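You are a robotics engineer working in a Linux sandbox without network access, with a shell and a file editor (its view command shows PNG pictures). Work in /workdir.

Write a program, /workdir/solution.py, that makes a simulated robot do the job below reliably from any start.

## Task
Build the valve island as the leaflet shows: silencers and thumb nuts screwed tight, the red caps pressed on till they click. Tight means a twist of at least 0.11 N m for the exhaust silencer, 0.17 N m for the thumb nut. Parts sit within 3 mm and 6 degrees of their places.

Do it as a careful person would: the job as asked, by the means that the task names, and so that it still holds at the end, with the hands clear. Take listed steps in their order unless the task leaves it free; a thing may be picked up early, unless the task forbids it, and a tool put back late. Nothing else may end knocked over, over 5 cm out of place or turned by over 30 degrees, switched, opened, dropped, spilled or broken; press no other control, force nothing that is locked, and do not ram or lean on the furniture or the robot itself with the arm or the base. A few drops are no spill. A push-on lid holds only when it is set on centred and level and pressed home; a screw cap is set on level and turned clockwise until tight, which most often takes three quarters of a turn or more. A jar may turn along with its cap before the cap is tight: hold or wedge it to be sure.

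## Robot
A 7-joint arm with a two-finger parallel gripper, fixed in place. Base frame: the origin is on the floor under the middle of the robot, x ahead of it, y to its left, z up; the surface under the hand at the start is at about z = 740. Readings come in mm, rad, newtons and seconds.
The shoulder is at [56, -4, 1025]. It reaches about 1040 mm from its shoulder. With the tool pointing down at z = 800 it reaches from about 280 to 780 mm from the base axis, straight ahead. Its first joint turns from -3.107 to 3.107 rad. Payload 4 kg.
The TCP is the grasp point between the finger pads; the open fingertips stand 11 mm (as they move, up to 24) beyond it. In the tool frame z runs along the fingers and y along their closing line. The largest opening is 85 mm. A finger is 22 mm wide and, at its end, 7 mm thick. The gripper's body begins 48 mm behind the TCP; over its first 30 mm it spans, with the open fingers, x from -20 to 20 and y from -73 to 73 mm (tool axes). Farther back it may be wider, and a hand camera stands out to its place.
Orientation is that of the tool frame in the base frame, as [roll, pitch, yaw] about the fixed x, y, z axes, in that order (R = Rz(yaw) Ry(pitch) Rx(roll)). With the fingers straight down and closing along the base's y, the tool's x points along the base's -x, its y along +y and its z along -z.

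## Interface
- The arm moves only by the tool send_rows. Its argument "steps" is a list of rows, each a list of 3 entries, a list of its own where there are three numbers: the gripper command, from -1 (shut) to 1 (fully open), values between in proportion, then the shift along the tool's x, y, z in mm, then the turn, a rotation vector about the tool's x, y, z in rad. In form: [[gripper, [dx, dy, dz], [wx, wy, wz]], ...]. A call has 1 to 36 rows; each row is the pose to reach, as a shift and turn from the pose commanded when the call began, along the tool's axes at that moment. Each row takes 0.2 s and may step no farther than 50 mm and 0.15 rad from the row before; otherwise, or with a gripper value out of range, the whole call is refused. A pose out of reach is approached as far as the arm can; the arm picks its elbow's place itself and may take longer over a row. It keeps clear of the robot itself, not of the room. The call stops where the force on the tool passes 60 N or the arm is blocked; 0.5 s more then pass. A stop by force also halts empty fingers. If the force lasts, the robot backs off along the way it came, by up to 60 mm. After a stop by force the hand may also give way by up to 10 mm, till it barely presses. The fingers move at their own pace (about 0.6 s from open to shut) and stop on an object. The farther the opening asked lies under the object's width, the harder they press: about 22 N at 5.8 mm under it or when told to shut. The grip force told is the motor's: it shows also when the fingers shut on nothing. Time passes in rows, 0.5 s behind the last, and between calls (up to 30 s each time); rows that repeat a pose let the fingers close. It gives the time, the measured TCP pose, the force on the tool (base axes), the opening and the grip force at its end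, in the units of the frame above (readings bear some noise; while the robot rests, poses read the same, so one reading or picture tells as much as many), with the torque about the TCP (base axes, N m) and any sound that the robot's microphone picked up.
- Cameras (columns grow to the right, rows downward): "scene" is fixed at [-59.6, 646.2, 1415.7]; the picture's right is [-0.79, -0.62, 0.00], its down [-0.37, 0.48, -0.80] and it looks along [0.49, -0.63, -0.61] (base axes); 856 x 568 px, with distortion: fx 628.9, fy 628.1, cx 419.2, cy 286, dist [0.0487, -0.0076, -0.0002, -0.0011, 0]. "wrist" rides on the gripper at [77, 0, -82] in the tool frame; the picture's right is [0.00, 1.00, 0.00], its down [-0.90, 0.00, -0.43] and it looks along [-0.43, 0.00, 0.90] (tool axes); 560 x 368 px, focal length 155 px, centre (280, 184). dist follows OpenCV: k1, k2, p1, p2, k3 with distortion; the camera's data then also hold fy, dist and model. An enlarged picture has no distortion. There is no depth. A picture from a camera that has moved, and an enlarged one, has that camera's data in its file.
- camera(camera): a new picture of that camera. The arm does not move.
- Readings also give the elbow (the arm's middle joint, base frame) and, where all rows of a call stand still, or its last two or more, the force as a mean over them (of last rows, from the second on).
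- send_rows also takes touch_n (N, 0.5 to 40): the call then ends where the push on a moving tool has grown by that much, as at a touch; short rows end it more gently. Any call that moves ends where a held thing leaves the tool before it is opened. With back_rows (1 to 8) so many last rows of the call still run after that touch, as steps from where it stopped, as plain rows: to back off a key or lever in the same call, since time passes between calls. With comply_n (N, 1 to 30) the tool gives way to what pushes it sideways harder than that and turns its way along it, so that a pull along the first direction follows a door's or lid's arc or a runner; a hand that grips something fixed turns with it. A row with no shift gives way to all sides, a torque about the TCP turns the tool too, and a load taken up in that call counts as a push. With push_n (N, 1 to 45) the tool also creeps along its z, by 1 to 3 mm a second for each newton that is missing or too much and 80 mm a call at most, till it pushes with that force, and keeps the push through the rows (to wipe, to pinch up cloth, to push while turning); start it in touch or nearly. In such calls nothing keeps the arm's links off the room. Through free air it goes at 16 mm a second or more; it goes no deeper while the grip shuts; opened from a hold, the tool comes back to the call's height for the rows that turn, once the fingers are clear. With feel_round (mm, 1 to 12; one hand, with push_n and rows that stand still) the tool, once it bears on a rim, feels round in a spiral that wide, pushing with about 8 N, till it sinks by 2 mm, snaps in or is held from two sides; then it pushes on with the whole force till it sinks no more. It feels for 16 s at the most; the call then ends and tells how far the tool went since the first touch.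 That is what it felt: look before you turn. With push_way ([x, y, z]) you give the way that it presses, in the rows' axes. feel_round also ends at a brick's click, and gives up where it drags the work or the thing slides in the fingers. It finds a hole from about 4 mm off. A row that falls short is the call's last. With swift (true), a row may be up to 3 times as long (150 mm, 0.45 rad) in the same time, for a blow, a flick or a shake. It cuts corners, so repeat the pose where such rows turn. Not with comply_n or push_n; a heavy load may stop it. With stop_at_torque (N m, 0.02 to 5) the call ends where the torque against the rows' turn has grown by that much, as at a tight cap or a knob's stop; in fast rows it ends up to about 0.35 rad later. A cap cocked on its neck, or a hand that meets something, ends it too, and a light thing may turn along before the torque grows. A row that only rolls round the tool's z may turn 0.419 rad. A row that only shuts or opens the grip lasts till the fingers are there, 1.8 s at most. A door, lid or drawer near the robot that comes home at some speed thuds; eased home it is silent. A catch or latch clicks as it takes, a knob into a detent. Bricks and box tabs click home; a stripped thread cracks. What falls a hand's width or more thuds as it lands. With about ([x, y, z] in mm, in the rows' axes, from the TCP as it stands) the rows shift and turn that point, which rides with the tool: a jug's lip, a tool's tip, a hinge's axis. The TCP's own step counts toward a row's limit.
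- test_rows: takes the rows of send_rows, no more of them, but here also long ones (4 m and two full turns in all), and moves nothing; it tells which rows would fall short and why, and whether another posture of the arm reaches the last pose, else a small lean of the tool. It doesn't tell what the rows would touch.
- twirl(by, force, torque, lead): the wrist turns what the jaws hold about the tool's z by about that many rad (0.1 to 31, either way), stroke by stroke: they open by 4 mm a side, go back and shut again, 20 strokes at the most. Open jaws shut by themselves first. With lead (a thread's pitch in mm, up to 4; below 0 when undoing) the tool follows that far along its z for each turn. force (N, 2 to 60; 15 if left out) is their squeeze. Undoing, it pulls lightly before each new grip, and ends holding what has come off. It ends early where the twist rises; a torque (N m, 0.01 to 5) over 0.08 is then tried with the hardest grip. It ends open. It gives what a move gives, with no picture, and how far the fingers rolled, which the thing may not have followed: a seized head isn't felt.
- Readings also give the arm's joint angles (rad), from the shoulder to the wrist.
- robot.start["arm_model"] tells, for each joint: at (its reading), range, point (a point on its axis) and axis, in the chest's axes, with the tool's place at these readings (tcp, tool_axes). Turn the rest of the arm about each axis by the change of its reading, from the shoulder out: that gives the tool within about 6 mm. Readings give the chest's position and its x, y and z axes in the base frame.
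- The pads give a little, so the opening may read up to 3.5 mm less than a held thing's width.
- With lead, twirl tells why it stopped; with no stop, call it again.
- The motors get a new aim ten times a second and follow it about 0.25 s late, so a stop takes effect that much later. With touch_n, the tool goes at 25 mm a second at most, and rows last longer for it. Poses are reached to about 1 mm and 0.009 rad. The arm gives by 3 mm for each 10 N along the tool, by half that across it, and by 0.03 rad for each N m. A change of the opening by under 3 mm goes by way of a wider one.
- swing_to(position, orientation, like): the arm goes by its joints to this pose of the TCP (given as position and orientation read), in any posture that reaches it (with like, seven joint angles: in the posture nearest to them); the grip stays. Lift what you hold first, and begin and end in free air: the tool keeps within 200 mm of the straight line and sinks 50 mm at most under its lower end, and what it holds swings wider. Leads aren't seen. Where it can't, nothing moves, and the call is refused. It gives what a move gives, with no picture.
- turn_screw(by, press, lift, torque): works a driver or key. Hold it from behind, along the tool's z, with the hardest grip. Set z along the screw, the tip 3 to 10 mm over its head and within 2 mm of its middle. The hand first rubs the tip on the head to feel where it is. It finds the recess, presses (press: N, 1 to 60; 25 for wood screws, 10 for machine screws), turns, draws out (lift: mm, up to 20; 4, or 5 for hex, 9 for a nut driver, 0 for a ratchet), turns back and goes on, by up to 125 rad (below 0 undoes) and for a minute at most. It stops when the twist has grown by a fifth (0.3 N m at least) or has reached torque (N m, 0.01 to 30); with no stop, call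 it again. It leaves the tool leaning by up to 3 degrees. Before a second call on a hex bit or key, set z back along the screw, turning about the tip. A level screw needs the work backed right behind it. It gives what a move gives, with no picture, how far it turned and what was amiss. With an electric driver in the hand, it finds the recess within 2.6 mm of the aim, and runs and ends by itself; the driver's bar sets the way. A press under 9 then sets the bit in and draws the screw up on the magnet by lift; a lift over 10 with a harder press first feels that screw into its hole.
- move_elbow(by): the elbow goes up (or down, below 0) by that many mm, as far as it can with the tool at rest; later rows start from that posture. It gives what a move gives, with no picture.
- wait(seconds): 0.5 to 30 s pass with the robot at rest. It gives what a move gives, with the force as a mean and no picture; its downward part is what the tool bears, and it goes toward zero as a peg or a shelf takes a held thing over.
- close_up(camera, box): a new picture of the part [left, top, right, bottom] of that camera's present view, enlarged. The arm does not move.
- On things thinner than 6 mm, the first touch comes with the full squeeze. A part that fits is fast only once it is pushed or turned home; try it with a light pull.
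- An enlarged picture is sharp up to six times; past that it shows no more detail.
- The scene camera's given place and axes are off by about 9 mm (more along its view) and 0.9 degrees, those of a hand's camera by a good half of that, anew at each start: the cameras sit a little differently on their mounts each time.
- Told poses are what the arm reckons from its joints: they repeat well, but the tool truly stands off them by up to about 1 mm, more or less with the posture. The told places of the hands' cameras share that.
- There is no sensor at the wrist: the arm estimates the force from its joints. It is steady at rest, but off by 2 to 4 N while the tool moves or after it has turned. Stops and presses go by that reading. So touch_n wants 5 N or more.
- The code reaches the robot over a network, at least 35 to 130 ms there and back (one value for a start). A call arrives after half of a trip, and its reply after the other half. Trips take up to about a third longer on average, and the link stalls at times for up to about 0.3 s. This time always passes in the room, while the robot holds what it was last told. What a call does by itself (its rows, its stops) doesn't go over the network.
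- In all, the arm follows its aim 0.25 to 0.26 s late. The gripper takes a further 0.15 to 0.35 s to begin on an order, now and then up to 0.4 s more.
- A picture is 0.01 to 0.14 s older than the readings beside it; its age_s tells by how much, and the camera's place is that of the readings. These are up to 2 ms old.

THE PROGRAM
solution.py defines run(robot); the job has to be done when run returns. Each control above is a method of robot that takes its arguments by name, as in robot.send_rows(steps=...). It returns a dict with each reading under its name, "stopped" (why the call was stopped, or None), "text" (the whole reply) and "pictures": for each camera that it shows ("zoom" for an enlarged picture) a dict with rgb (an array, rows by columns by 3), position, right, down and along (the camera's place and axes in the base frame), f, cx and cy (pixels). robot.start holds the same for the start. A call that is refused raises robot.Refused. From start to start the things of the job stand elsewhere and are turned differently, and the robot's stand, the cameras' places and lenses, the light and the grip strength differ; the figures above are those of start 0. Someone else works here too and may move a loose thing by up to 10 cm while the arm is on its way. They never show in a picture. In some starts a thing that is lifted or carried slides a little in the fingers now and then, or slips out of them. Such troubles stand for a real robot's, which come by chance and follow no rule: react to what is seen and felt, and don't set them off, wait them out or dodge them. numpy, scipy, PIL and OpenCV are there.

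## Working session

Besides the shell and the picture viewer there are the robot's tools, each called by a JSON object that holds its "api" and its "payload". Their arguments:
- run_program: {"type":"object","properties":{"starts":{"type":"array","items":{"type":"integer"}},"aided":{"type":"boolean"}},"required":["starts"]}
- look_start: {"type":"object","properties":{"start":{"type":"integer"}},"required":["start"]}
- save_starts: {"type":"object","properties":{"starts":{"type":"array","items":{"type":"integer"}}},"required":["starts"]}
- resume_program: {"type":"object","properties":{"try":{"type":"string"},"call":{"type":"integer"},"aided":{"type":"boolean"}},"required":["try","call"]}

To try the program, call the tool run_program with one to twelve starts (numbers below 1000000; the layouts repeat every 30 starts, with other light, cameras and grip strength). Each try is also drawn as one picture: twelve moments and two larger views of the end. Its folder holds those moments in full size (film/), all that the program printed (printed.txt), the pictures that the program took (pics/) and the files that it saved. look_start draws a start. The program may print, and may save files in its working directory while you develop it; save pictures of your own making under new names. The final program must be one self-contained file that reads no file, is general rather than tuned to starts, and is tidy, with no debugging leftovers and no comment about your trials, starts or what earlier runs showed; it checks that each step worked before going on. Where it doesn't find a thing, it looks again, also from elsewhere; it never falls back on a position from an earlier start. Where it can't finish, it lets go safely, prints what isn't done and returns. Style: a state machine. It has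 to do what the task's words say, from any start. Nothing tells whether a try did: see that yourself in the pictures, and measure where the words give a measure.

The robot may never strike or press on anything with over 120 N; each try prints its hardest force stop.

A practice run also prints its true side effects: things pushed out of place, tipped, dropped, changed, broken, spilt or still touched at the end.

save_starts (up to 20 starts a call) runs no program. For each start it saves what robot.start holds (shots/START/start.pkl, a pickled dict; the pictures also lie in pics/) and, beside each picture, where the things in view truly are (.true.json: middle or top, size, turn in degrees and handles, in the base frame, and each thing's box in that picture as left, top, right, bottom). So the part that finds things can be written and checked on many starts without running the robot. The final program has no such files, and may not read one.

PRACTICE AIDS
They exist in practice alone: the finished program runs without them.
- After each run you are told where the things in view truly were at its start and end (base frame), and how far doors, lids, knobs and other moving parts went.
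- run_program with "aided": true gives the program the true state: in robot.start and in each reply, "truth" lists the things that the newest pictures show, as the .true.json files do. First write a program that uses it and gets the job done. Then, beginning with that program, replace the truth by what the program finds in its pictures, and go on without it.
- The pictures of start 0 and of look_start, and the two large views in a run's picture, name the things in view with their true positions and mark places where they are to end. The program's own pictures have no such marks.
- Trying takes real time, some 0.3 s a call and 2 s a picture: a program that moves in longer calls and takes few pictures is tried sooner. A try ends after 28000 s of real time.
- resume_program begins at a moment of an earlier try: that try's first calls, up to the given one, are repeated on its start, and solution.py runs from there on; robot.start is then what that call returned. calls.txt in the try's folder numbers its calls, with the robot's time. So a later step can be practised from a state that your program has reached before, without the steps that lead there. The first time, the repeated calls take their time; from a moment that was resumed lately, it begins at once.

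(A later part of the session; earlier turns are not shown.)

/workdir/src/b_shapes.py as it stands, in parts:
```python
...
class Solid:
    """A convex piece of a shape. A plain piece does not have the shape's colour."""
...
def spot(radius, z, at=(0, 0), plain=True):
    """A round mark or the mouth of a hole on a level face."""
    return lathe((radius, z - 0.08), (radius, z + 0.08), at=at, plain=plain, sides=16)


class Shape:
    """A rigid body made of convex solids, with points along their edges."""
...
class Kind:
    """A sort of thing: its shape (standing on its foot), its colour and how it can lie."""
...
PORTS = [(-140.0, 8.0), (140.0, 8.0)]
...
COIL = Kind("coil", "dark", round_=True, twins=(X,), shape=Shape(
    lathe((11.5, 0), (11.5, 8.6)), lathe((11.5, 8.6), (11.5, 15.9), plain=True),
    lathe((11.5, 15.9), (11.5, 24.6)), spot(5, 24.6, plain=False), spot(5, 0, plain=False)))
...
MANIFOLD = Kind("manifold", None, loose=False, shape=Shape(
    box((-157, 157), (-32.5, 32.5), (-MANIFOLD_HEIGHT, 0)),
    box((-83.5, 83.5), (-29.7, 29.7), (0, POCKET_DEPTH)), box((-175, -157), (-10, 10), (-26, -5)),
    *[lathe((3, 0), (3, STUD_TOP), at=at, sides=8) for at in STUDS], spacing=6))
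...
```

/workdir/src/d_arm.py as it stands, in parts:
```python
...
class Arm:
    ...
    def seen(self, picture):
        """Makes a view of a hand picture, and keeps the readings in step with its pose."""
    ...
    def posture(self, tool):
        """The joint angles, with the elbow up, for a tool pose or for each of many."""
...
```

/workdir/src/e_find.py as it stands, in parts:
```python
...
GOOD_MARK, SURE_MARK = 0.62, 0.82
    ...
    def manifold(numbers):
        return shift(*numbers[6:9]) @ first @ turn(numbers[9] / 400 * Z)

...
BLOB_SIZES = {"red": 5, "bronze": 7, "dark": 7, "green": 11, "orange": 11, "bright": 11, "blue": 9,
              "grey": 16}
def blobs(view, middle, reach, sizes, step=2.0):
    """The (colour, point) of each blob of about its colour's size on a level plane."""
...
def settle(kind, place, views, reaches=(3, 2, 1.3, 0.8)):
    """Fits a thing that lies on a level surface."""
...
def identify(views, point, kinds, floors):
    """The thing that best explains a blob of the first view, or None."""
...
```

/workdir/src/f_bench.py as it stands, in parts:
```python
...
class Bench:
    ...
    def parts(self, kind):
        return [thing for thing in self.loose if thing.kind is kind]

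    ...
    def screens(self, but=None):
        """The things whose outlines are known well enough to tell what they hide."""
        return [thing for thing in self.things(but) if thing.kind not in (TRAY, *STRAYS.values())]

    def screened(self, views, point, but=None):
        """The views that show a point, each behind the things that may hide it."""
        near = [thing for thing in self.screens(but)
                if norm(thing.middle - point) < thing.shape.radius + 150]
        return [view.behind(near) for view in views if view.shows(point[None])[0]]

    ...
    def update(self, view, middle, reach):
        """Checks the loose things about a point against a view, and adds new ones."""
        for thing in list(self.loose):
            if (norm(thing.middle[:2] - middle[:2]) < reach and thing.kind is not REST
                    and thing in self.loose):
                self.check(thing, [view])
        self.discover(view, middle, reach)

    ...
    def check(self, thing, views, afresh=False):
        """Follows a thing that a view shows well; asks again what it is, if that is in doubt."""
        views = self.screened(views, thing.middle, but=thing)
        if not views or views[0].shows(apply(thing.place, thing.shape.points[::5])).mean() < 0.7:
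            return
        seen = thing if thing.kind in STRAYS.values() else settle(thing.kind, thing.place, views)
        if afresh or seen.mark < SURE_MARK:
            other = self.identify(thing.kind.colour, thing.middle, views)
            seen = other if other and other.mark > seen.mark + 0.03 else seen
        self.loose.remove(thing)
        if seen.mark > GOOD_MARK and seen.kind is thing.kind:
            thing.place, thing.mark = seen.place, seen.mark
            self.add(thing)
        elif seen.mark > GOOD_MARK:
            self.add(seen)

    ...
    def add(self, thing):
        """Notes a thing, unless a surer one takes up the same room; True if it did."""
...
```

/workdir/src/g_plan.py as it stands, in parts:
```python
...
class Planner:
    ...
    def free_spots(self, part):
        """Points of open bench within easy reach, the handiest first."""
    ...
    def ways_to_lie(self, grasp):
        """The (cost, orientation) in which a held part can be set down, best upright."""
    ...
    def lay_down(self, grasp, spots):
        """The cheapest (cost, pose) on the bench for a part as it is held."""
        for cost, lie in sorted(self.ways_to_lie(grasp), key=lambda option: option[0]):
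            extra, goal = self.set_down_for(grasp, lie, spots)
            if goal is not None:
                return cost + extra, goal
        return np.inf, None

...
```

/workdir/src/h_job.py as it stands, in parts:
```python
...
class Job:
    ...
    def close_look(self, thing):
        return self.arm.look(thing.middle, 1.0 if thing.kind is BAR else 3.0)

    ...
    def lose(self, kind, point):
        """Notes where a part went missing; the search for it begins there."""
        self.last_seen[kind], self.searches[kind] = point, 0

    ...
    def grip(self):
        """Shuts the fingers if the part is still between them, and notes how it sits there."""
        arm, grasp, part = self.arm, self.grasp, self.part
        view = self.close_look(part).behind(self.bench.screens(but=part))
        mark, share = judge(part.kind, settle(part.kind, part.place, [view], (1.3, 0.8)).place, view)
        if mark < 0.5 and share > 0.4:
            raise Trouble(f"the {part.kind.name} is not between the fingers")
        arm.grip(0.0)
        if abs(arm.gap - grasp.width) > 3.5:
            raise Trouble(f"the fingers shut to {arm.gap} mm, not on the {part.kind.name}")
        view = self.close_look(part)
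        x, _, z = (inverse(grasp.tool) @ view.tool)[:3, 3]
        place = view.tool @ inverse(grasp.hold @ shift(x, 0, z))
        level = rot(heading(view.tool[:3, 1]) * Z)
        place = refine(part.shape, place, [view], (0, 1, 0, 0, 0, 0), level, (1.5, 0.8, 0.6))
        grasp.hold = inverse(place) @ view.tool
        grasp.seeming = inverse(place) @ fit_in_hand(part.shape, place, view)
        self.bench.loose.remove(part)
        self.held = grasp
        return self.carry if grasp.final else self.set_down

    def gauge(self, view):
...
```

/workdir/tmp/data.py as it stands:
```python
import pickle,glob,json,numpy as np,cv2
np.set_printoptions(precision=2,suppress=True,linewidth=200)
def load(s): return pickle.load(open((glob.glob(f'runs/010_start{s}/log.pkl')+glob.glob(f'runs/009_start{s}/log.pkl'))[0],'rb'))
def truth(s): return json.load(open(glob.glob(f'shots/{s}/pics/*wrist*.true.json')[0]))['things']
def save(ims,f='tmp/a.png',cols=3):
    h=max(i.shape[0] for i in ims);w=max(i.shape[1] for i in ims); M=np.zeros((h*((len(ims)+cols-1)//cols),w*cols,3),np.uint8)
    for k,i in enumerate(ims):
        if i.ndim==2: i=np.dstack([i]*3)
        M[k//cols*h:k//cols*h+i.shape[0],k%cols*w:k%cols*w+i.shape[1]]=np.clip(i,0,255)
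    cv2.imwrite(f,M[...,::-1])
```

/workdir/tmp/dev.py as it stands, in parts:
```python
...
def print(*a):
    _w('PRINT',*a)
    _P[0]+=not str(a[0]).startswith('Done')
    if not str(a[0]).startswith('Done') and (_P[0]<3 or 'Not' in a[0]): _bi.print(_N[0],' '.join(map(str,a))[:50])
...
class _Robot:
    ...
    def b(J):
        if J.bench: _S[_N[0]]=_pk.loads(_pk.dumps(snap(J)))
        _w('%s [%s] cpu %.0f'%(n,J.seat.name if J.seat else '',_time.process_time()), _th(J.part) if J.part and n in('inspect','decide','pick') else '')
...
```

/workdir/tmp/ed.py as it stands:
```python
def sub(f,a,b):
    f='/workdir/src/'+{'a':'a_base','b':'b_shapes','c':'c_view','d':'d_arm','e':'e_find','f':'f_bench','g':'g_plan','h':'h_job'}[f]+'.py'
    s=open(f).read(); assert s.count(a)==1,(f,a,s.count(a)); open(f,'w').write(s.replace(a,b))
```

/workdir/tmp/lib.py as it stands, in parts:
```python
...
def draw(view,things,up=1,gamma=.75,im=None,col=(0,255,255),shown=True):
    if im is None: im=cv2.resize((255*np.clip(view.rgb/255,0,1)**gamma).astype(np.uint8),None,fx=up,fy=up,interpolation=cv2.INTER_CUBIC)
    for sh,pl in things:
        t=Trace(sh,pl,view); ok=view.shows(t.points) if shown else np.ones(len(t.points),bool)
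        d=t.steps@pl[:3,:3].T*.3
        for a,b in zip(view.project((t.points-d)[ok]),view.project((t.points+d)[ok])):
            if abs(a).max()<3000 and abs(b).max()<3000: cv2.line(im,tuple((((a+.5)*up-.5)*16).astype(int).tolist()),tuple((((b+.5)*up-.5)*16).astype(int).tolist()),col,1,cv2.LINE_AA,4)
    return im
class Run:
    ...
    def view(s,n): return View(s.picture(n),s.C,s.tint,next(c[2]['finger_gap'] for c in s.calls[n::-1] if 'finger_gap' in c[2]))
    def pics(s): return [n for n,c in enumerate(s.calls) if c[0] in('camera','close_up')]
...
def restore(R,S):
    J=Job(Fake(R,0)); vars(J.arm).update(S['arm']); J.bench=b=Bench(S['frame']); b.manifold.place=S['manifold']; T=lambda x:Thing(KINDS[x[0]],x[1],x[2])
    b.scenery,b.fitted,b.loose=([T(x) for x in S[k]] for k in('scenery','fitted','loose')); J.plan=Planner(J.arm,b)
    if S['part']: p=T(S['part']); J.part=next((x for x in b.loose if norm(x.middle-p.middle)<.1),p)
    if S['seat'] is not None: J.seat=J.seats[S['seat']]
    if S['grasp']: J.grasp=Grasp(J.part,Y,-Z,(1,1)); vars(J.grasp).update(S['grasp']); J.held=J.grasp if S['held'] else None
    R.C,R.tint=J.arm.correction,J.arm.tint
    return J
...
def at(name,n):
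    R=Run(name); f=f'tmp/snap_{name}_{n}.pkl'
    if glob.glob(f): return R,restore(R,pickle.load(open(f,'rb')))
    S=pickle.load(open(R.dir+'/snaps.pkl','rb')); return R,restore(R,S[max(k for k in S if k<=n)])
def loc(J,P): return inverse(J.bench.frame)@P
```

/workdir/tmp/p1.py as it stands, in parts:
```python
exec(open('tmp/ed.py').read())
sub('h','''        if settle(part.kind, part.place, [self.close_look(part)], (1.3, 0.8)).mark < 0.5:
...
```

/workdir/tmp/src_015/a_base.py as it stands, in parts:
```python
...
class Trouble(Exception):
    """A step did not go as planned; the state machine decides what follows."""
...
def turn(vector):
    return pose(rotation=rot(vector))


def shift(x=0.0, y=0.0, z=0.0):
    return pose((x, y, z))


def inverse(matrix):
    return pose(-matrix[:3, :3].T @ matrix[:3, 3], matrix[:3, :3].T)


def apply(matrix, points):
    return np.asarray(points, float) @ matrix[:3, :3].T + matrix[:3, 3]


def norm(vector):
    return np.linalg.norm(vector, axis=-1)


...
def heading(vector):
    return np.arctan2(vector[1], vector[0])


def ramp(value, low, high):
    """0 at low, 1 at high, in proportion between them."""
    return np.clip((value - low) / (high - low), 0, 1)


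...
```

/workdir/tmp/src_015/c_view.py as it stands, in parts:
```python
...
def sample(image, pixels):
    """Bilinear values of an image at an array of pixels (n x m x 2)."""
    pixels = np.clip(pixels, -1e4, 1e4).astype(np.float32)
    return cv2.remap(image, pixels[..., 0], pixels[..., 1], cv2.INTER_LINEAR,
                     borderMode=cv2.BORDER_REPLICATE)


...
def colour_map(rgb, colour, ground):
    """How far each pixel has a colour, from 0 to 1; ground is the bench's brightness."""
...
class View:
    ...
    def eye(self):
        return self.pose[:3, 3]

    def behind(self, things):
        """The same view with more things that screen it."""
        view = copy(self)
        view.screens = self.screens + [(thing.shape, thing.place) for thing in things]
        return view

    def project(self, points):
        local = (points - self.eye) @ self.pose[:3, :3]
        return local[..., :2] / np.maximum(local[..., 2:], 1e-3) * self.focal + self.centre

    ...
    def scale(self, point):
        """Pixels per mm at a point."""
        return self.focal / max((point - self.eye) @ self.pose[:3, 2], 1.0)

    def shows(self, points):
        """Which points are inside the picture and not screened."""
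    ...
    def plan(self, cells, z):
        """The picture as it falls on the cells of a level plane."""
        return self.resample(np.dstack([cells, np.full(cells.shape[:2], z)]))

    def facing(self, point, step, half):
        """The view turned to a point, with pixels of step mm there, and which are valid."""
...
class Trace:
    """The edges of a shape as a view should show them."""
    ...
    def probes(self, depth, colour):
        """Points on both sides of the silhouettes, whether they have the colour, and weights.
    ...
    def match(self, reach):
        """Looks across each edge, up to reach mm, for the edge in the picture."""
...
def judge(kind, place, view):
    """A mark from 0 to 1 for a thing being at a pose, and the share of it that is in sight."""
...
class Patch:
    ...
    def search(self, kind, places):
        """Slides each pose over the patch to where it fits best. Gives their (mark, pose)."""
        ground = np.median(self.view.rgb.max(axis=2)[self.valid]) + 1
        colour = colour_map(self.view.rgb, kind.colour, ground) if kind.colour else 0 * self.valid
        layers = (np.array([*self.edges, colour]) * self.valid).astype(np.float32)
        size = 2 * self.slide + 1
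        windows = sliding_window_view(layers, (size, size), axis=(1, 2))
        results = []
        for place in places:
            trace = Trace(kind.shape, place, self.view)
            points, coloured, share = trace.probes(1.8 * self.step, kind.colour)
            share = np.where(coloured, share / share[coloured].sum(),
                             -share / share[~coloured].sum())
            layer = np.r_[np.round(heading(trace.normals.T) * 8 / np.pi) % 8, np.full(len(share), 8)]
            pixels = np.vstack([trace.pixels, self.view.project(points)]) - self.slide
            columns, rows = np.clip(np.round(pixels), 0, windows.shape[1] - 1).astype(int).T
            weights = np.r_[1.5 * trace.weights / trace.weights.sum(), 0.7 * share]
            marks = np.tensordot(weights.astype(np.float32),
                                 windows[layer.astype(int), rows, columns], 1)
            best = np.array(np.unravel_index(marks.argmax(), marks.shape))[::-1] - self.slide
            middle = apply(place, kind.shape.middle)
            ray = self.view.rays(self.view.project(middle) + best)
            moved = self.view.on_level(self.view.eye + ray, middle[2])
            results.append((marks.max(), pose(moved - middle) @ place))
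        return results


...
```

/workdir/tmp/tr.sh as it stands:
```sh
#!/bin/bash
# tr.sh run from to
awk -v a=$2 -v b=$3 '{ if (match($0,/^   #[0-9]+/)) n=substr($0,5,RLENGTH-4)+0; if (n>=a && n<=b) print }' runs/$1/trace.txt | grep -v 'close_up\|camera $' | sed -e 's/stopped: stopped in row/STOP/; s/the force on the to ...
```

```bash
cd /workdir; tmp/tr.sh 017_start16 536 556 170; tmp/tr.sh 017_start15 0 9999 170 | grep -n -B8 -A3 REFUSED | head -40
```

```text
   #536 t1338 1  [40.6,-124.1,51.8] gap 36.5 F [-1.6,-1.0,0.8] j3 0.03 j7 1.48
   #537 t1340 10 {'touch_n': 7} [39.7,-124.0,4.9] gap 36.5 F [0.6,0.6,0.4] j3 0.02 j7 1.47
grip [coil on valve 4] cpu 124 
   #539 t1342 1  [39.9,-123.7,5.0] gap 22.8 F [0.7,0.2,0.4] j3 0.02 j7 1.47
  SEEMING coil [-0.59,0.07,0.78] hold [-0.02,0.0,36.17]
carry [coil on valve 4] cpu 124 
INJECT coil on valve 4 [39.0,-47.0,109.0]
   #541 t1346 15  [37.9,-38.6,111.9] gap 30.8 F [0.9,2.3,-1.1] j3 0.38 j7 0.33 heard: thud
   #542 t1347 1  [38.1,-38.6,111.8] gap 0.0 F [0.9,1.9,-1.5] j3 0.38 j7 0.33
PRINT carry: the held thing left the tool (injected)
recover [coil on valve 4] cpu 124 
   #543 t1348 1  [38.0,-38.6,111.8] gap 10.1 F [1.1,1.9,-1.6] j3 0.38 j7 0.33
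   #544 t1349 3  [38.0,-39.3,167.1] gap 10.1 F [0.8,1.3,-1.3] j3 0.39 j7 0.30
search [coil on valve 4] cpu 124 
   #545 t1353 14  [35.6,-39.3,159.2] gap 10.1 F [0.5,-0.8,1.4] j3 -0.02 j7 1.85
search [coil on valve 4] cpu 125 
   #547 t1355 2  [87.6,-0.7,158.6] gap 10.1 F [0.7,0.4,0.8] j3 -0.00 j7 1.88
   #549 t1361 15  [90.5,3.4,158.9] gap 10.1 F [0.0,0.6,-0.6] j3 0.42 j7 0.17
   #550 t1362 move_ 0 {'by': 200} [90.8,3.3,159.1] gap 10.1 F [0.4,1.8,-1.2] j3 0.38 j7 0.15
   #552 t1368 15  [92.1,-1.7,159.6] gap 10.1 F [-0.2,0.9,-0.7] j3 0.76 j7 -1.52
   #553 t1370 move_ 0 {'by': 200} [92.2,-1.3,160.1] gap 10.1 F [-0.6,0.7,-1.9] j3 0.21 j7 -1.77
  ASKEW [73.0,48.0,-21.0] 3 coil(L) 0.33 [97.0,22.0,-14.0] up 0.41
  ASKEW [2.0,45.0,-13.0] 3 coil(L) 0.23 [24.0,45.0,9.0] up 0.21
  ASKEW [98.0,45.0,-17.0] 3 coil(L) 0.29 [109.0,27.0,-31.0] up 0.42
search [coil on valve 4] cpu 138 
   #555 t1381 3  [102.0,-120.9,158.7] gap 10.1 F [-0.6,1.6,-1.2] j3 0.23 j7 -1.71
435-   #361 t808 23  [45.5,-85.6,44.6] gap 65.6 F [-0.5,-0.8,1.3] j3 0.05 j7 -0.66
436-   #363 t809 1  [42.5,-86.6,37.5] gap 65.6 F [-0.2,-3.0,2.3] j3 0.05 j7 -0.65
437-   #364 t812 10 {'touch_n': 7} [24.5,-95.4,-5.2] gap 65.6 F [1.9,0.6,-0.9] j3 0.03 j7 -0.64
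438-grip [green valve in pocket 4] cpu 103 
439-   #366 t813 1  [24.4,-95.3,-5.2] gap 52.0 F [-1.2,0.9,-1.1] j3 0.03 j7 -0.64
440-  SEEMING green valve [-0.14,0.0,0.69] hold [-15.64,0.0,21.39]
441-set_down [green valve in pocket 4] cpu 103 
442-   #368 t818 16  [29.6,-137.3,190.4] gap 52.0 F [-0.8,1.8,-0.3] j3 -0.21 j7 0.23
443:   REFUSED swing_to it found no way there; nothing moved
444-PRINT set_down: it found no way there; nothing moved
445-recover [green valve in pocket 4] cpu 104 
446-   #369 t819 2  [30.1,-137.3,220.4] gap 52.0 F [-1.0,1.3,-2.3] j3 -0.21 j7 0.23
447-unload [green valve in pocket 4] cpu 104 
448-set_down [green valve in pocket 4] cpu 104 
449-   #370 t820 5  [20.1,-136.5,190.2] gap 52.0 F [-0.2,2.3,-1.1] j3 -0.10 j7 -0.32
450:   REFUSED swing_to it found no way there; nothing moved
451-PRINT set_down: it found no way there; nothing moved
452-recover [green valve in pocket 4] cpu 104 
453-   #371 t822 2  [20.1,-136.5,220.3] gap 52.0 F [0.9,2.9,-0.3] j3 -0.10 j7 -0.31
454-unload [green valve in pocket 4] cpu 104 
455-set_down [green valve in pocket 4] cpu 104 
456-   #372 t823 5  [0.7,-137.8,190.6] gap 52.0 F [0.4,2.0,-1.2] j3 -0.25 j7 0.22
457:   REFUSED swing_to it found no way there; nothing moved
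458-PRINT set_down: it found no way there; nothing moved
459-recover [green valve in pocket 4] cpu 104 
460-   #373 t824 2  [1.3,-137.4,221.3] gap 52.0 F [0.2,2.7,-2.6] j3 -0.25 j7 0.23
461-unload [green valve in pocket 4] cpu 104 
462-set_down [green valve in pocket 4] cpu 104 
463-   #374 t827 12  [20.6,-136.5,189.9] gap 52.0 F [-3.2,4.1,-2.6] j3 -0.58 j7 1.75
464:   REFUSED swing_to it found no way there; nothing moved
465-PRINT set_down: it found no way there; nothing moved
466-recover [green valve in pocket 4] cpu 104 
467-   #375 t828 2  [20.9,-136.7,220.3] gap 52.0 F [-5.2,4.1,-1.5] j3 -0.60 j7 1.77
468-unload [green valve in pocket 4] cpu 104 
469-set_down [green valve in pocket 4] cpu 104 
470-   #376 t829 1  [-7.9,-135.4,190.7] gap 52.0 F [-3.9,2.6,-1.2] j3 -0.60 j7 1.74
471:   REFUSED swing_to it found no way there; nothing moved
472-PRINT set_down: it found no way there; nothing moved
473-finish [green valve in pocket 4] cpu 104 
474-   #377 t837 36 {'touch_n': 7} [-9.0,-135.4,10.2] gap 52.0 F [1.5,-1.6,0.0] j3 -0.45 j7 1.56
```

```bash
cd /workdir; export OMP_NUM_THREADS=1; cat > tmp/t9.py <<'E'
exec(open('tmp/lib.py').read())
R,J=at('017_start16',544); b=J.bench
print([(t.kind.name,np.round(loc(J,t.place)[:3,3]).tolist()) for t in b.loose])
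ims=[]
for n in (546,548,551,554):
    v=R.view(n); mid=b.at(38,-39,20)
    plane=np.r_[mid[:2], b.level+5]
    for colour,point in blobs(v.behind(b.screens()),plane,240,BLOB_SIZES):
        p=apply(inverse(b.frame),point)
        if norm(p[:2]-(45,-44))<30:
            sh=v.behind(b.screens()).shows(point[None])[0]
            views=b.screened([v],point); t=b.identify(colour,point,views) if views else None
            print(n,colour,np.round(p),sh,t and (t.kind.name,round(t.mark,2),np.round(loc(J,t.place)[:3,3]),t.upright), t and b.add(t))
    ims.append(draw(v,[(t.shape,t.place) for t in b.loose if t.kind is COIL],up=1))
save(ims,cols=2)
E
python3 tmp/t9.py
```

```text
[('bar rest', [313.0, 23.0, -31.0]), ('unknown thing', [512.0, 390.0, -31.0]), ('unknown thing', [345.0, 348.0, -31.0]), ('unknown thing', [-603.0, 288.0, -31.0]), ('holder', [267.0, -80.0, -31.0]), ('red cap', [-315.0, -49.0, -27.0]), ('red cap', [32.0, 111.0, -31.0]), ('red cap', [-85.0, -150.0, -31.0]), ('red cap', [-20.0, -187.0, -31.0])]
546 dark [ 45. -43. -26.] True ('coil', np.float64(0.77), array([ 42., -53., -31.]), np.True_) True
546 grey [ 45. -43. -26.] False None None
548 dark [ 30. -39. -26.] True ('coil', np.float64(0.45), array([ 40., -45., -31.]), np.True_) False
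548 dark [ 66. -39. -26.] True None None
548 grey [ 75. -42. -26.] True ('holder', np.float64(0.13), array([ 43., -52., -31.]), np.True_) False
548 grey [ 17. -43. -26.] True None None
554 dark [ 56. -38. -26.] True ('thumb nut', np.float64(0.48), array([ 55., -39., -26.]), np.False_) False
554 grey [ 71. -40. -26.] True None None
```

View /workdir/tmp/a.png

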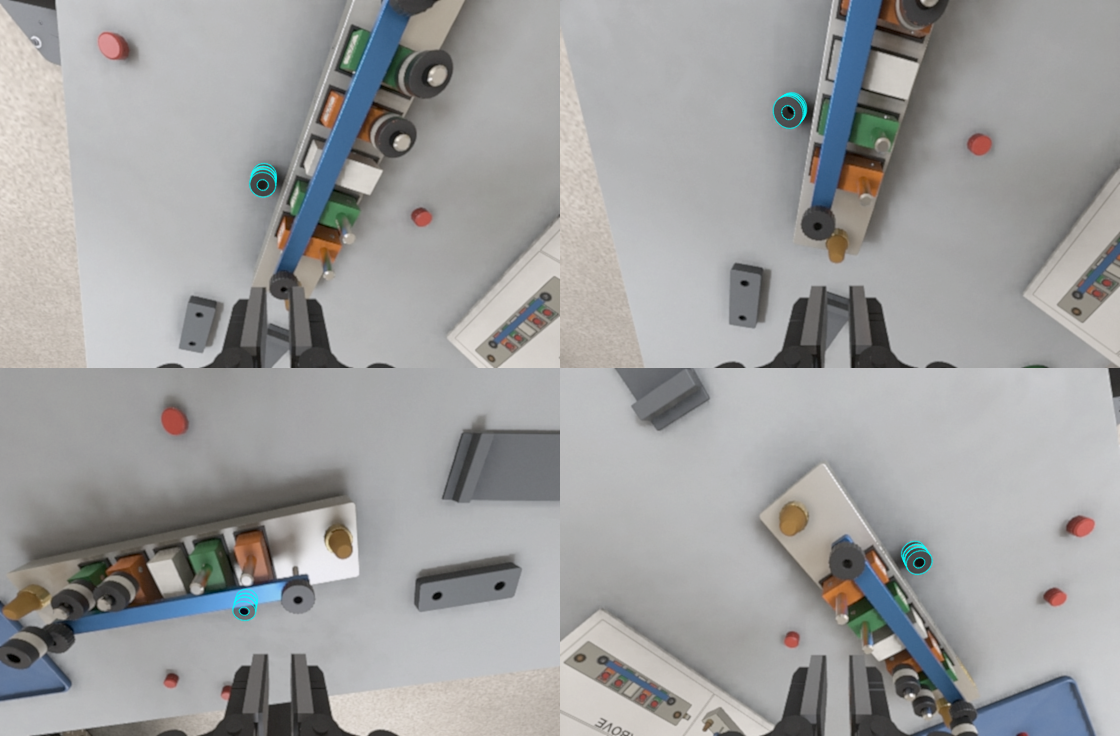

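```bash
cd /workdir; export OMP_NUM_THREADS=1; cat > tmp/t9.py <<'E'
exec(open('tmp/lib.py').read())
R,J=at('017_start16',544); b=J.bench
b.update(R.view(546),b.at(38,-39,20),240)
c=b.parts(COIL)[0]; ims=[]
for n in (546,548,551,554):
    v=R.view(n); vs=b.screened([v],c.middle,but=c)
    if not vs: print(n,'hidden'); continue
    s=settle(COIL,c.place,vs); print(n,s.mark,judge(COIL,s.place,vs[0]),np.round(loc(J,s.place)[:3,3],1),vs[0].shows(apply(c.place,c.shape.points[::5])).mean())
    f,_=v.facing(c.middle,.25,140); ims+= [draw(f,[]),draw(f,[(c.shape,s.place)])]
    t=Trace(c.shape,s.place,vs[0]).match(.9); points, coloured, share = t.probes(1.8,'dark')
    rgb = sample(v.rgb, v.project(points)[None]); g=np.median(rgb[0, ~coloured].max(axis=1)) + 1; col=colour_map(rgb,'dark',g)[0]
    print('  edge',np.average(t.found*ramp(abs(t.offsets) / max(0.7 * v.scale(c.middle), 1), 1.2, 0.6),weights=t.weights),'in',col[coloured].mean(),'out',col[~coloured].mean(),g)
save(ims,cols=4)
E
python3 tmp/t9.py
```

```text
546 0.7710617125670718 (np.float64(0.7710617125670718), np.float64(1.0)) [ 41.9 -52.7 -31. ] 1.0
  edge 0.878104306619095 in 0.88942826 out 0.31539318 109.24843
548 0.5376190504632695 (np.float64(0.5376190504632695), np.float64(1.0)) [ 42.2 -52.7 -31. ] 1.0
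  edge 0.6540765319241656 in 0.72530174 out 0.38054407 83.497444
551 0.3812515734830289 (np.float64(0.775854835547169), np.float64(0.29483729894973393)) [ 41.7 -52.8 -31. ] 0.3611111111111111
  edge 0.2859386801122717 in 0.3373281 out 0.21575786 223.88513
554 0.7605186456386752 (np.float64(0.7605186456386752), np.float64(1.0)) [ 41.9 -52.7 -31. ] 1.0
  edge 0.8731048128524352 in 0.92430186 out 0.35846287 112.149536
```

View /workdir/tmp/a.png

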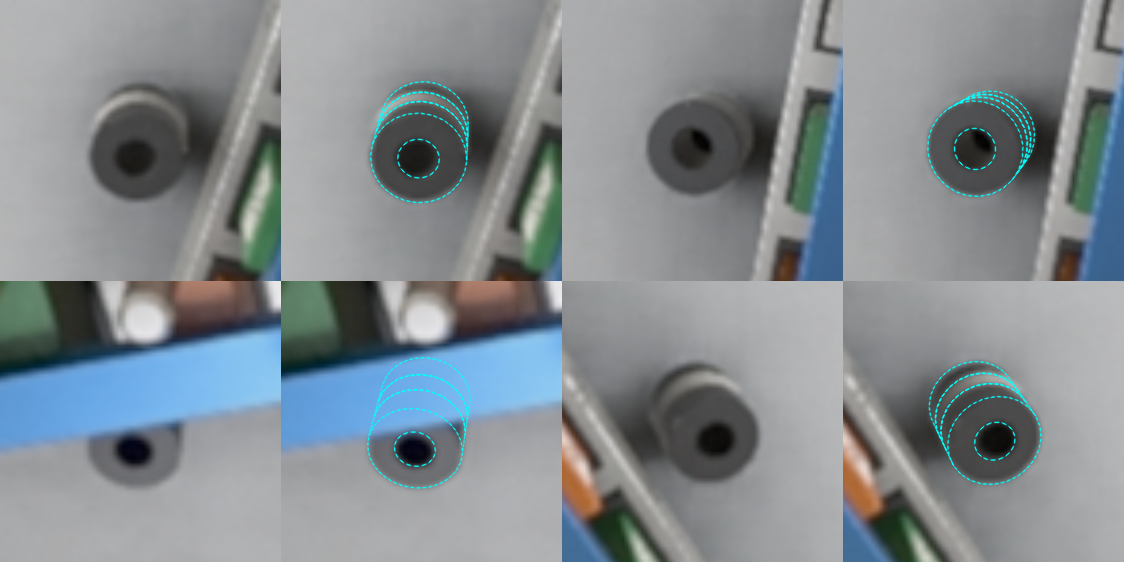

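```bash
cd /workdir; export OMP_NUM_THREADS=1; cp -r src tmp/src_017; cat > tmp/e1.py <<'E'
exec(open('tmp/ed.py').read())
# d: hysteresis
sub('f','''        self.loose.remove(thing)
        if seen.mark > GOOD_MARK and seen.kind is thing.kind:
''','''        if seen.kind is thing.kind and seen.mark > 0.5 and norm(seen.middle - thing.middle) < 1.5:
            seen.mark = max(seen.mark, min(thing.mark, GOOD_MARK + 0.01))  # shade blurs its edges
        self.loose.remove(thing)
        if seen.mark > GOOD_MARK and seen.kind is thing.kind:
''')
sub('h','''        view = self.close_look(part).behind(self.bench.screens(but=part))
        mark, share''','''        self.bench.loose.remove(part)
        self.lose(part.kind, part.middle)
        view = self.close_look(part).behind(self.bench.screens())
        mark, share''')
sub('h','''        self.bench.loose.remove(part)
        self.held = grasp
''','''        self.held = grasp
''')
E
grep -n "last_seen" src/h_job.py; grep -n "Mean of empty" -r runs/017_*/printed.txt | head
```

```text
71:        self.last_seen = {}  # where a part of a kind went missing
162:        self.last_seen[kind], self.searches[kind] = point, 0
227:        around = self.last_seen.get(kind)
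260:        if not parts or kind in self.last_seen and self.missing() and self.searches[kind] < 3:
runs/017_start19/printed.txt:3:
numpy/_core/fromnumeric.py:3860: RuntimeWarning: Mean of empty slice.
```

```bash
cd /workdir; export OMP_NUM_THREADS=1; cat > tmp/e1.py <<'E'
exec(open('tmp/ed.py').read())
# d: hysteresis
sub('f','''        self.loose.remove(thing)
        if seen.mark > GOOD_MARK and seen.kind is thing.kind:
''','''        if seen.kind is thing.kind and seen.mark > 0.5 and norm(seen.middle - thing.middle) < 1.5:
            seen.mark = max(seen.mark, min(thing.mark, GOOD_MARK + 0.01))  # shade blurs its edges
        self.loose.remove(thing)
        if seen.mark > GOOD_MARK and seen.kind is thing.kind:
''')
sub('h','''        view = self.close_look(part).behind(self.bench.screens(but=part))
        mark, share = judge(part.kind, settle(part.kind, part.place, [view], (1.3, 0.8)).place, view)
        if mark < 0.5 and share > 0.4:
            raise Trouble(f"the {part.kind.name} is not between the fingers")
        arm.grip(0.0)
        if abs(arm.gap - grasp.width) > 3.5:
            raise Trouble(f"the fingers shut to {arm.gap} mm, not on the {part.kind.name}")
''','''        self.bench.loose.remove(part)
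        view = self.close_look(part).behind(self.bench.screens())
        mark, share = judge(part.kind, settle(part.kind, part.place, [view], (1.3, 0.8)).place, view)
        if mark > 0.5 or share < 0.4:
            arm.grip(0.0)
        if abs(arm.gap - grasp.width) > 3.5:
            self.lose(part.kind, part.middle)
            raise Trouble(f"the {part.kind.name} is not between the fingers")
''')
sub('h','''        self.bench.loose.remove(part)
        self.held = grasp
''','''        self.held = grasp
''')
# g
sub('c','''        ground = np.median(self.view.rgb.max(axis=2)[self.valid]) + 1
''','''        ground = np.median(self.view.rgb.max(axis=2)[self.valid | ~self.valid.any()]) + 1
''')
E
python3 tmp/e1.py; ls runs/017_start15 runs/014_start3; cat runs/017_start15/*.txt | grep -i manifold | head
```

```text
runs/014_start3:
calls.txt
film
film.png
log.pkl
pics
printed.txt
snaps.pkl
solution.py
trace.txt

runs/017_start15:
calls.txt
film
film.png
log.pkl
pics
printed.txt
snaps.pkl
solution.py
trace.txt
```

```bash
cd /workdir; export OMP_NUM_THREADS=1; cat > tmp/t9.py <<'E'
exec(open('tmp/lib.py').read())
import sys
def island(b):
    back=inverse(b.manifold.place)
    return Kind("island",None,loose=False,shape=Shape(*MANIFOLD.shape.solids,*[spot(6,0,at) for at in PORTS],*[Solid(apply(back@t.place,s.corners)) for t in b.fitted for s in t.shape.solids],spacing=5))
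ims=[]
for name in sys.argv[1:]:
    R=Run(name); S=pickle.load(open(R.dir+'/snaps.pkl','rb')); last=-99
    for n in R.pics():
        if n<20 or n-last<25: continue
        k=max(k for k in S if k<=n); J=restore(R,S[k]); b=J.bench
        v=R.view(n)
        pts=apply(b.manifold.place,MANIFOLD.shape.points)
        sh=v.shows(pts).mean()
        if sh<0.65 or v.scale(b.manifold.middle)<0.85: continue
        last=n; t0=time.time(); K=island(b); t1=time.time()
        out=[]
        for d in (np.eye(4),shift(5,-4)@turn(.02*Z)):
            s=settle(K,b.manifold.place@d,[v],(3,2,1.3,.8,.4,.25)); o=inverse(b.manifold.place)@s.place
            out.append('%.2f %s %.2f'%(s.mark,np.round(o[:2,3],2),np.degrees(heading(o[:,0]))))
        print(name,n,len(b.fitted),'sh %.2f'%sh,*out,'t %.1f %.1f'%(t1-t0,time.time()-t1),flush=True)
E
python3 tmp/t9.py 017_start15 017_start2 & python3 tmp/t9.py 017_start16 014_start3 > tmp/o2.txt; wait; cat tmp/o2.txt
```

```text
017_start15 25 0 sh 1.00 0.75 [ 0.46 -0.02] -0.02 0.75 [ 0.48 -0.03] -0.02 t 0.0 0.0
017_start15 60 0 sh 0.96 0.66 [0.38 0.98] -0.02 0.48 [ 0.52 -2.  ] 1.32 t 0.0 0.0
017_start15 195 2 sh 0.86 0.61 [-0.39 -2.2 ] 1.15 0.66 [-0.42 -2.64] 1.40 t 0.0 0.1
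017_start15 230 2 sh 0.65 0.61 [-0.24 -3.66] 1.16 0.61 [-0.27 -3.67] 1.16 t 0.0 0.1
017_start15 293 3 sh 0.82 0.77 [-0.28 -3.06] 1.29 0.77 [-0.28 -3.07] 1.29 t 0.0 0.1
017_start15 321 3 sh 0.77 0.63 [-0.63 -2.2 ] 1.49 0.35 [ 2.41 -4.04] 0.90 t 0.0 0.1
017_start15 356 3 sh 0.75 0.74 [-0.58 -2.65] 1.23 0.74 [-0.59 -2.65] 1.23 t 0.0 0.1
017_start2 24 0 sh 1.00 0.71 [ 0.34 -0.32] 0.05 0.71 [ 0.34 -0.34] 0.06 t 0.0 0.1
017_start2 216 7 sh 0.66 0.59 [-0.74 -0.54] -0.05 0.28 [ 1.71 -1.57] -0.80 t 0.0 0.1
017_start2 386 11 sh 0.88 0.80 [1.34 0.34] 0.30 0.80 [1.37 0.31] 0.33 t 0.1 0.2
017_start2 423 12 sh 0.65 0.71 [0.67 1.07] 0.22 0.36 [ 3.34 -2.71] 0.61 t 0.1 0.3
017_start2 460 13 sh 1.00 0.78 [ 1.15 -1.43] 0.27 0.78 [ 1.14 -1.43] 0.26 t 0.1 0.4
017_start2 493 14 sh 0.67 0.87 [0.69 1.07] 0.30 0.87 [0.69 1.06] 0.30 t 0.1 0.5
017_start2 527 14 sh 0.66 0.91 [0.85 0.01] 0.18 0.65 [ 1.29 -0.89] 1.54 t 0.1 0.4
017_start16 23 0 sh 1.00 0.67 [ 0.36 -0.47] -0.00 0.66 [ 0.26 -0.54] 0.05 t 0.0 0.0
017_start16 49 0 sh 0.78 0.65 [-0.35 -0.54] -0.03 0.53 [-0.01 -2.62] 1.50 t 0.0 0.0
017_start16 95 1 sh 0.79 0.67 [-0.43 -0.37] -0.13 0.53 [-0.3  -1.23] 0.72 t 0.0 0.1
017_start16 161 4 sh 0.66 0.73 [-0.08 -1.08] 0.04 0.73 [-0.09 -1.08] 0.04 t 0.0 0.1
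017_start16 195 5 sh 0.81 0.79 [ 0.   -0.08] -0.03 0.79 [ 0.   -0.08] -0.03 t 0.0 0.1
017_start16 243 7 sh 0.73 0.55 [-0.41  0.16] -0.12 0.43 [ 0.12 -0.4 ] -1.03 t 0.1 0.1
017_start16 440 11 sh 0.74 0.84 [-0.04 -0.19] -0.01 0.84 [-0.05 -0.19] -0.01 t 0.1 0.2
017_start16 477 11 sh 0.87 0.87 [-0.17 -0.85] 0.05 0.87 [-0.17 -0.86] 0.06 t 0.1 0.2
017_start16 546 12 sh 0.68 0.86 [ 0.25 -0.1 ] 0.08 0.44 [ 2.93 -1.59] 1.63 t 0.1 0.3
017_start16 572 12 sh 0.99 0.78 [-0.23  0.07] 0.04 0.78 [-0.22  0.07] 0.04 t 0.1 0.3
017_start16 601 12 sh 0.85 0.88 [ 0.2  -0.38] -0.01 0.88 [ 0.2  -0.39] -0.01 t 0.1 0.3
017_start16 627 12 sh 1.00 0.82 [ 0.01 -0.2 ] 0.01 0.47 [ 0.01 -2.94] 1.39 t 0.1 0.3
017_start16 659 12 sh 0.87 0.88 [ 0.25 -0.21] -0.01 0.88 [ 0.25 -0.23] -0.00 t 0.1 0.2
017_start16 684 12 sh 1.00 0.83 [-0.24 -0.21] -0.06 0.30 [ 1.46 -2.96] 1.46 t 0.1 0.3
017_start16 716 12 sh 0.87 0.88 [ 0.12 -0.3 ] -0.00 0.88 [ 0.12 -0.32] 0.01 t 0.1 0.3
017_start16 741 12 sh 1.00 0.82 [ 0.03 -0.19] 0.01 0.46 [ 0.05 -2.84] 1.35 t 0.1 0.3
014_start3 23 0 sh 1.00 0.85 [-0.14 -0.55] 0.03 0.85 [-0.13 -0.55] 0.03 t 0.0 0.0
014_start3 77 1 sh 0.68 0.82 [-0.11 -0.2 ] -0.06 0.82 [-0.11 -0.21] -0.06 t 0.0 0.1
014_start3 355 10 sh 0.74 0.89 [ 0.03 -0.36] -0.12 0.89 [ 0.03 -0.36] -0.12 t 0.1 0.2
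014_start3 463 14 sh 0.65 0.91 [-0.25 -0.15] 0.01 0.43 [ 2.38 -1.67] 2.36 t 0.1 0.5
014_start3 502 16 sh 0.70 0.91 [ 0.47 -0.33] 0.04 0.90 [ 0.58 -0.59] 0.08 t 0.1 0.5
```

```bash
cd /workdir; cat runs/014_*/trace.txt | grep '  SEAT ' | python3 -c "
import sys,re,numpy as np
d={}
for l in sys.stdin:
    m=re.match(r'  SEAT (.*) \[(.*), (.*)\] ?(.*)',l); d.setdefault(m[1],[]).append((np.hypot(float(m[2]),float(m[3])),float(m[4] or 1)))
for k,v in d.items():
    v=np.array(v); print(k,len(v),np.percentile(v[:,0],[50,90,100]).round(2),np.percentile(v[:,1],[0,10,50]).round(2))
"; cat runs/017_*/trace.txt | grep -A3 '^carry' | grep '  SEAT ' | python3 -c "
import sys,re,numpy as np
d={}
for l in sys.stdin:
    m=re.match(r'  SEAT (.*) \[(.*), (.*)\] ?(.*)',l); d.setdefault(m[1],[]).append((np.hypot(float(m[2]),float(m[3])),float(m[4] or 1)))
for k,v in d.items():
    v=np.array(v); print(k,len(v),np.percentile(v[:,0],[50,90,100]).round(2),np.percentile(v[:,1],[0,10,50]).round(2))
"
```

```text
silencer 20 [0.39 0.66 0.99] [1. 1. 1.]
green valve 20 [0.37 0.73 1.06] [1. 1. 1.]
orange valve 19 [0.35 0.67 0.71] [1. 1. 1.]
blanking block 9 [0.38 0.49 0.6 ] [1. 1. 1.]
clamp bar 9 [0.27 0.47 0.58] [1. 1. 1.]
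thumb nut 17 [0.6  0.92 1.11] [1. 1. 1.]
coil 31 [0.47 0.85 1.18] [1. 1. 1.]
red cap 28 [0.67 1.02 1.08] [1. 1. 1.]
```

```bash
cd /workdir; grep -h '  SEAT ' runs/017_start16/trace.txt | head -5;  cat runs/017_*/trace.txt | awk '/^carry/{c=1} /^(check|insert|recover)/{c=0} c && /  SEAT /' | python3 -c "
import sys,re,numpy as np
d={}
for l in sys.stdin:
    m=re.match(r'  SEAT (.*) \[(.*), (.*)\] ?(.*)',l); d.setdefault(m[1],[]).append((np.hypot(float(m[2]),float(m[3])),float(m[4] or 1)))
for k,v in d.items():
    v=np.array(v); print(k,len(v),np.percentile(v[:,0],[50,90,100]).round(2),np.percentile(v[:,1],[0,10,50]).round(2))
"
```

```text
  SEAT silencer [-0.06, -0.66] 1.00
  SEAT silencer [-0.23, 0.13] 1.00
  SEAT green valve [-0.13, -0.02] 1.00
  SEAT green valve [0.0, 0.0] 0.22
  SEAT green valve [0.05, 0.28] 1.00
green valve 18 [0.46 1.47 2.13] [0.49 0.85 1.  ]
silencer 17 [0.52 0.79 1.69] [1. 1. 1.]
orange valve 16 [0.34 0.84 1.05] [1. 1. 1.]
blanking block 6 [0.41 0.53 0.59] [1. 1. 1.]
clamp bar 4 [0.5  0.6  0.62] [0.69 0.69 0.72]
thumb nut 8 [0.56 0.95 1.16] [0.78 0.86 0.92]
coil 13 [0.8  1.17 1.88] [0.79 0.82 0.88]
red cap 4 [0.37 0.75 0.87] [0.88 0.88 0.9 ]
```

```bash
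cd /workdir; export OMP_NUM_THREADS=1; cat > tmp/t9.py <<'E'
src=open('tmp/lib.py').read()
exec(src)
R,J=at('017_start15',369); held=J.held; J.bench.loose=[t for t in J.bench.loose if t is not J.part]
held.part.place = J.arm.tool @ inverse(held.hold)
print([(round(c,2),np.round(p[2,:3],2)) for c,p in J.plan.ways_to_lie(held)])
aw=awkward
for w in (1,3,10):
    awkward=lambda a:w*aw(a)
    c,g=J.plan.lay_down(held,J.plan.free_spots(held.part)); t=g@held.hold
    print(w,c,np.round(loc(J,g)[:3,3]),np.round(t[:3,2],2),np.round(J.arm.posture(t),2),aw(J.arm.posture(t)), np.round(g[:3,2],2))
print([c[1] for c in R.log if c[0]=='swing_to'])
E
python3 tmp/t9.py
```

```text
[(np.float64(1.29), array([0., 0., 1.])), (np.float64(6.19), array([-1., -0.,  0.]))]
1 1.2870085985988424 [  10. -125.  -31.] [ 0.08  0.9  -0.42] [ 0.13  1.18 -0.    2.32  1.22 -1.24  0.37] True [0. 0. 1.]
3 1.2870085985988424 [ 130. -125.  -31.] [-0.58  0.69 -0.42] [ 0.03  1.27  0.    1.28 -0.79  1.54  2.68] False [0. 0. 1.]
10 1.2870085985988424 [ 130. -125.  -31.] [-0.58  0.69 -0.42] [ 0.03  1.27  0.    1.28 -0.79  1.54  2.68] False [0. 0. 1.]
[{'position': [368.61808249807683, 307.90317361534966, 960.6933975797651], 'like': [1.472226868363922, 1.074390813258446, 0.0, 2.3226968195354925, -1.294728238483979, -1.1910640774522772, -0.2716192651359375], 'orientation': [3.141592653589793, -1.1344640137963142, 0.06911426143102983]}, {'position': [361.57625236959177, 314.535991525725, 960.6933975797651], 'like': [0.12814301152874377, 1.0845058645816064, -0.0, 2.3561886680120856, 1.2348523804296672, -1.2165165722701812, 0.31198569116947583], 'orientation': [3.1415926535897922, -1.1344640137963142, 1.4840761149965773]}, {'position': [347.43689615636134, 327.97784919509246, 960.6933975797651], 'like': [1.5384782081284918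, 1.074556653824077, 0.0, 2.3233021698540295, -1.2926264767081648, -1.1917428683075262, -0.27227457081762907], 'orientation': [3.141592653589793, -1.1344640137963147, 0.13728723280108057]}, {'position': [362.6994333429018, 314.47892795426935, 960.6933975797651], 'like': [0.11552717765446356, 1.0670048368232616, -0.0, 2.2931352863858945, 1.3448026697103357, -1.173389714973172, 0.2353078803005073], 'orientation': [3.141592653589792, -1.1344640137963147, 1.555993183806391]}, {'position': [342.46570002351655, 335.6341329880259, 960.6933975797651], 'like': [0.18676208257945223, 1.0656694769970683, -0.0, 2.2871326042557283, 1.3443496613259398, -1.1724948199780754, 0.2273634598759351], 'orientation': [-3.141592653589792, -1.1344640137963145, 1.623613980681729]}]
```

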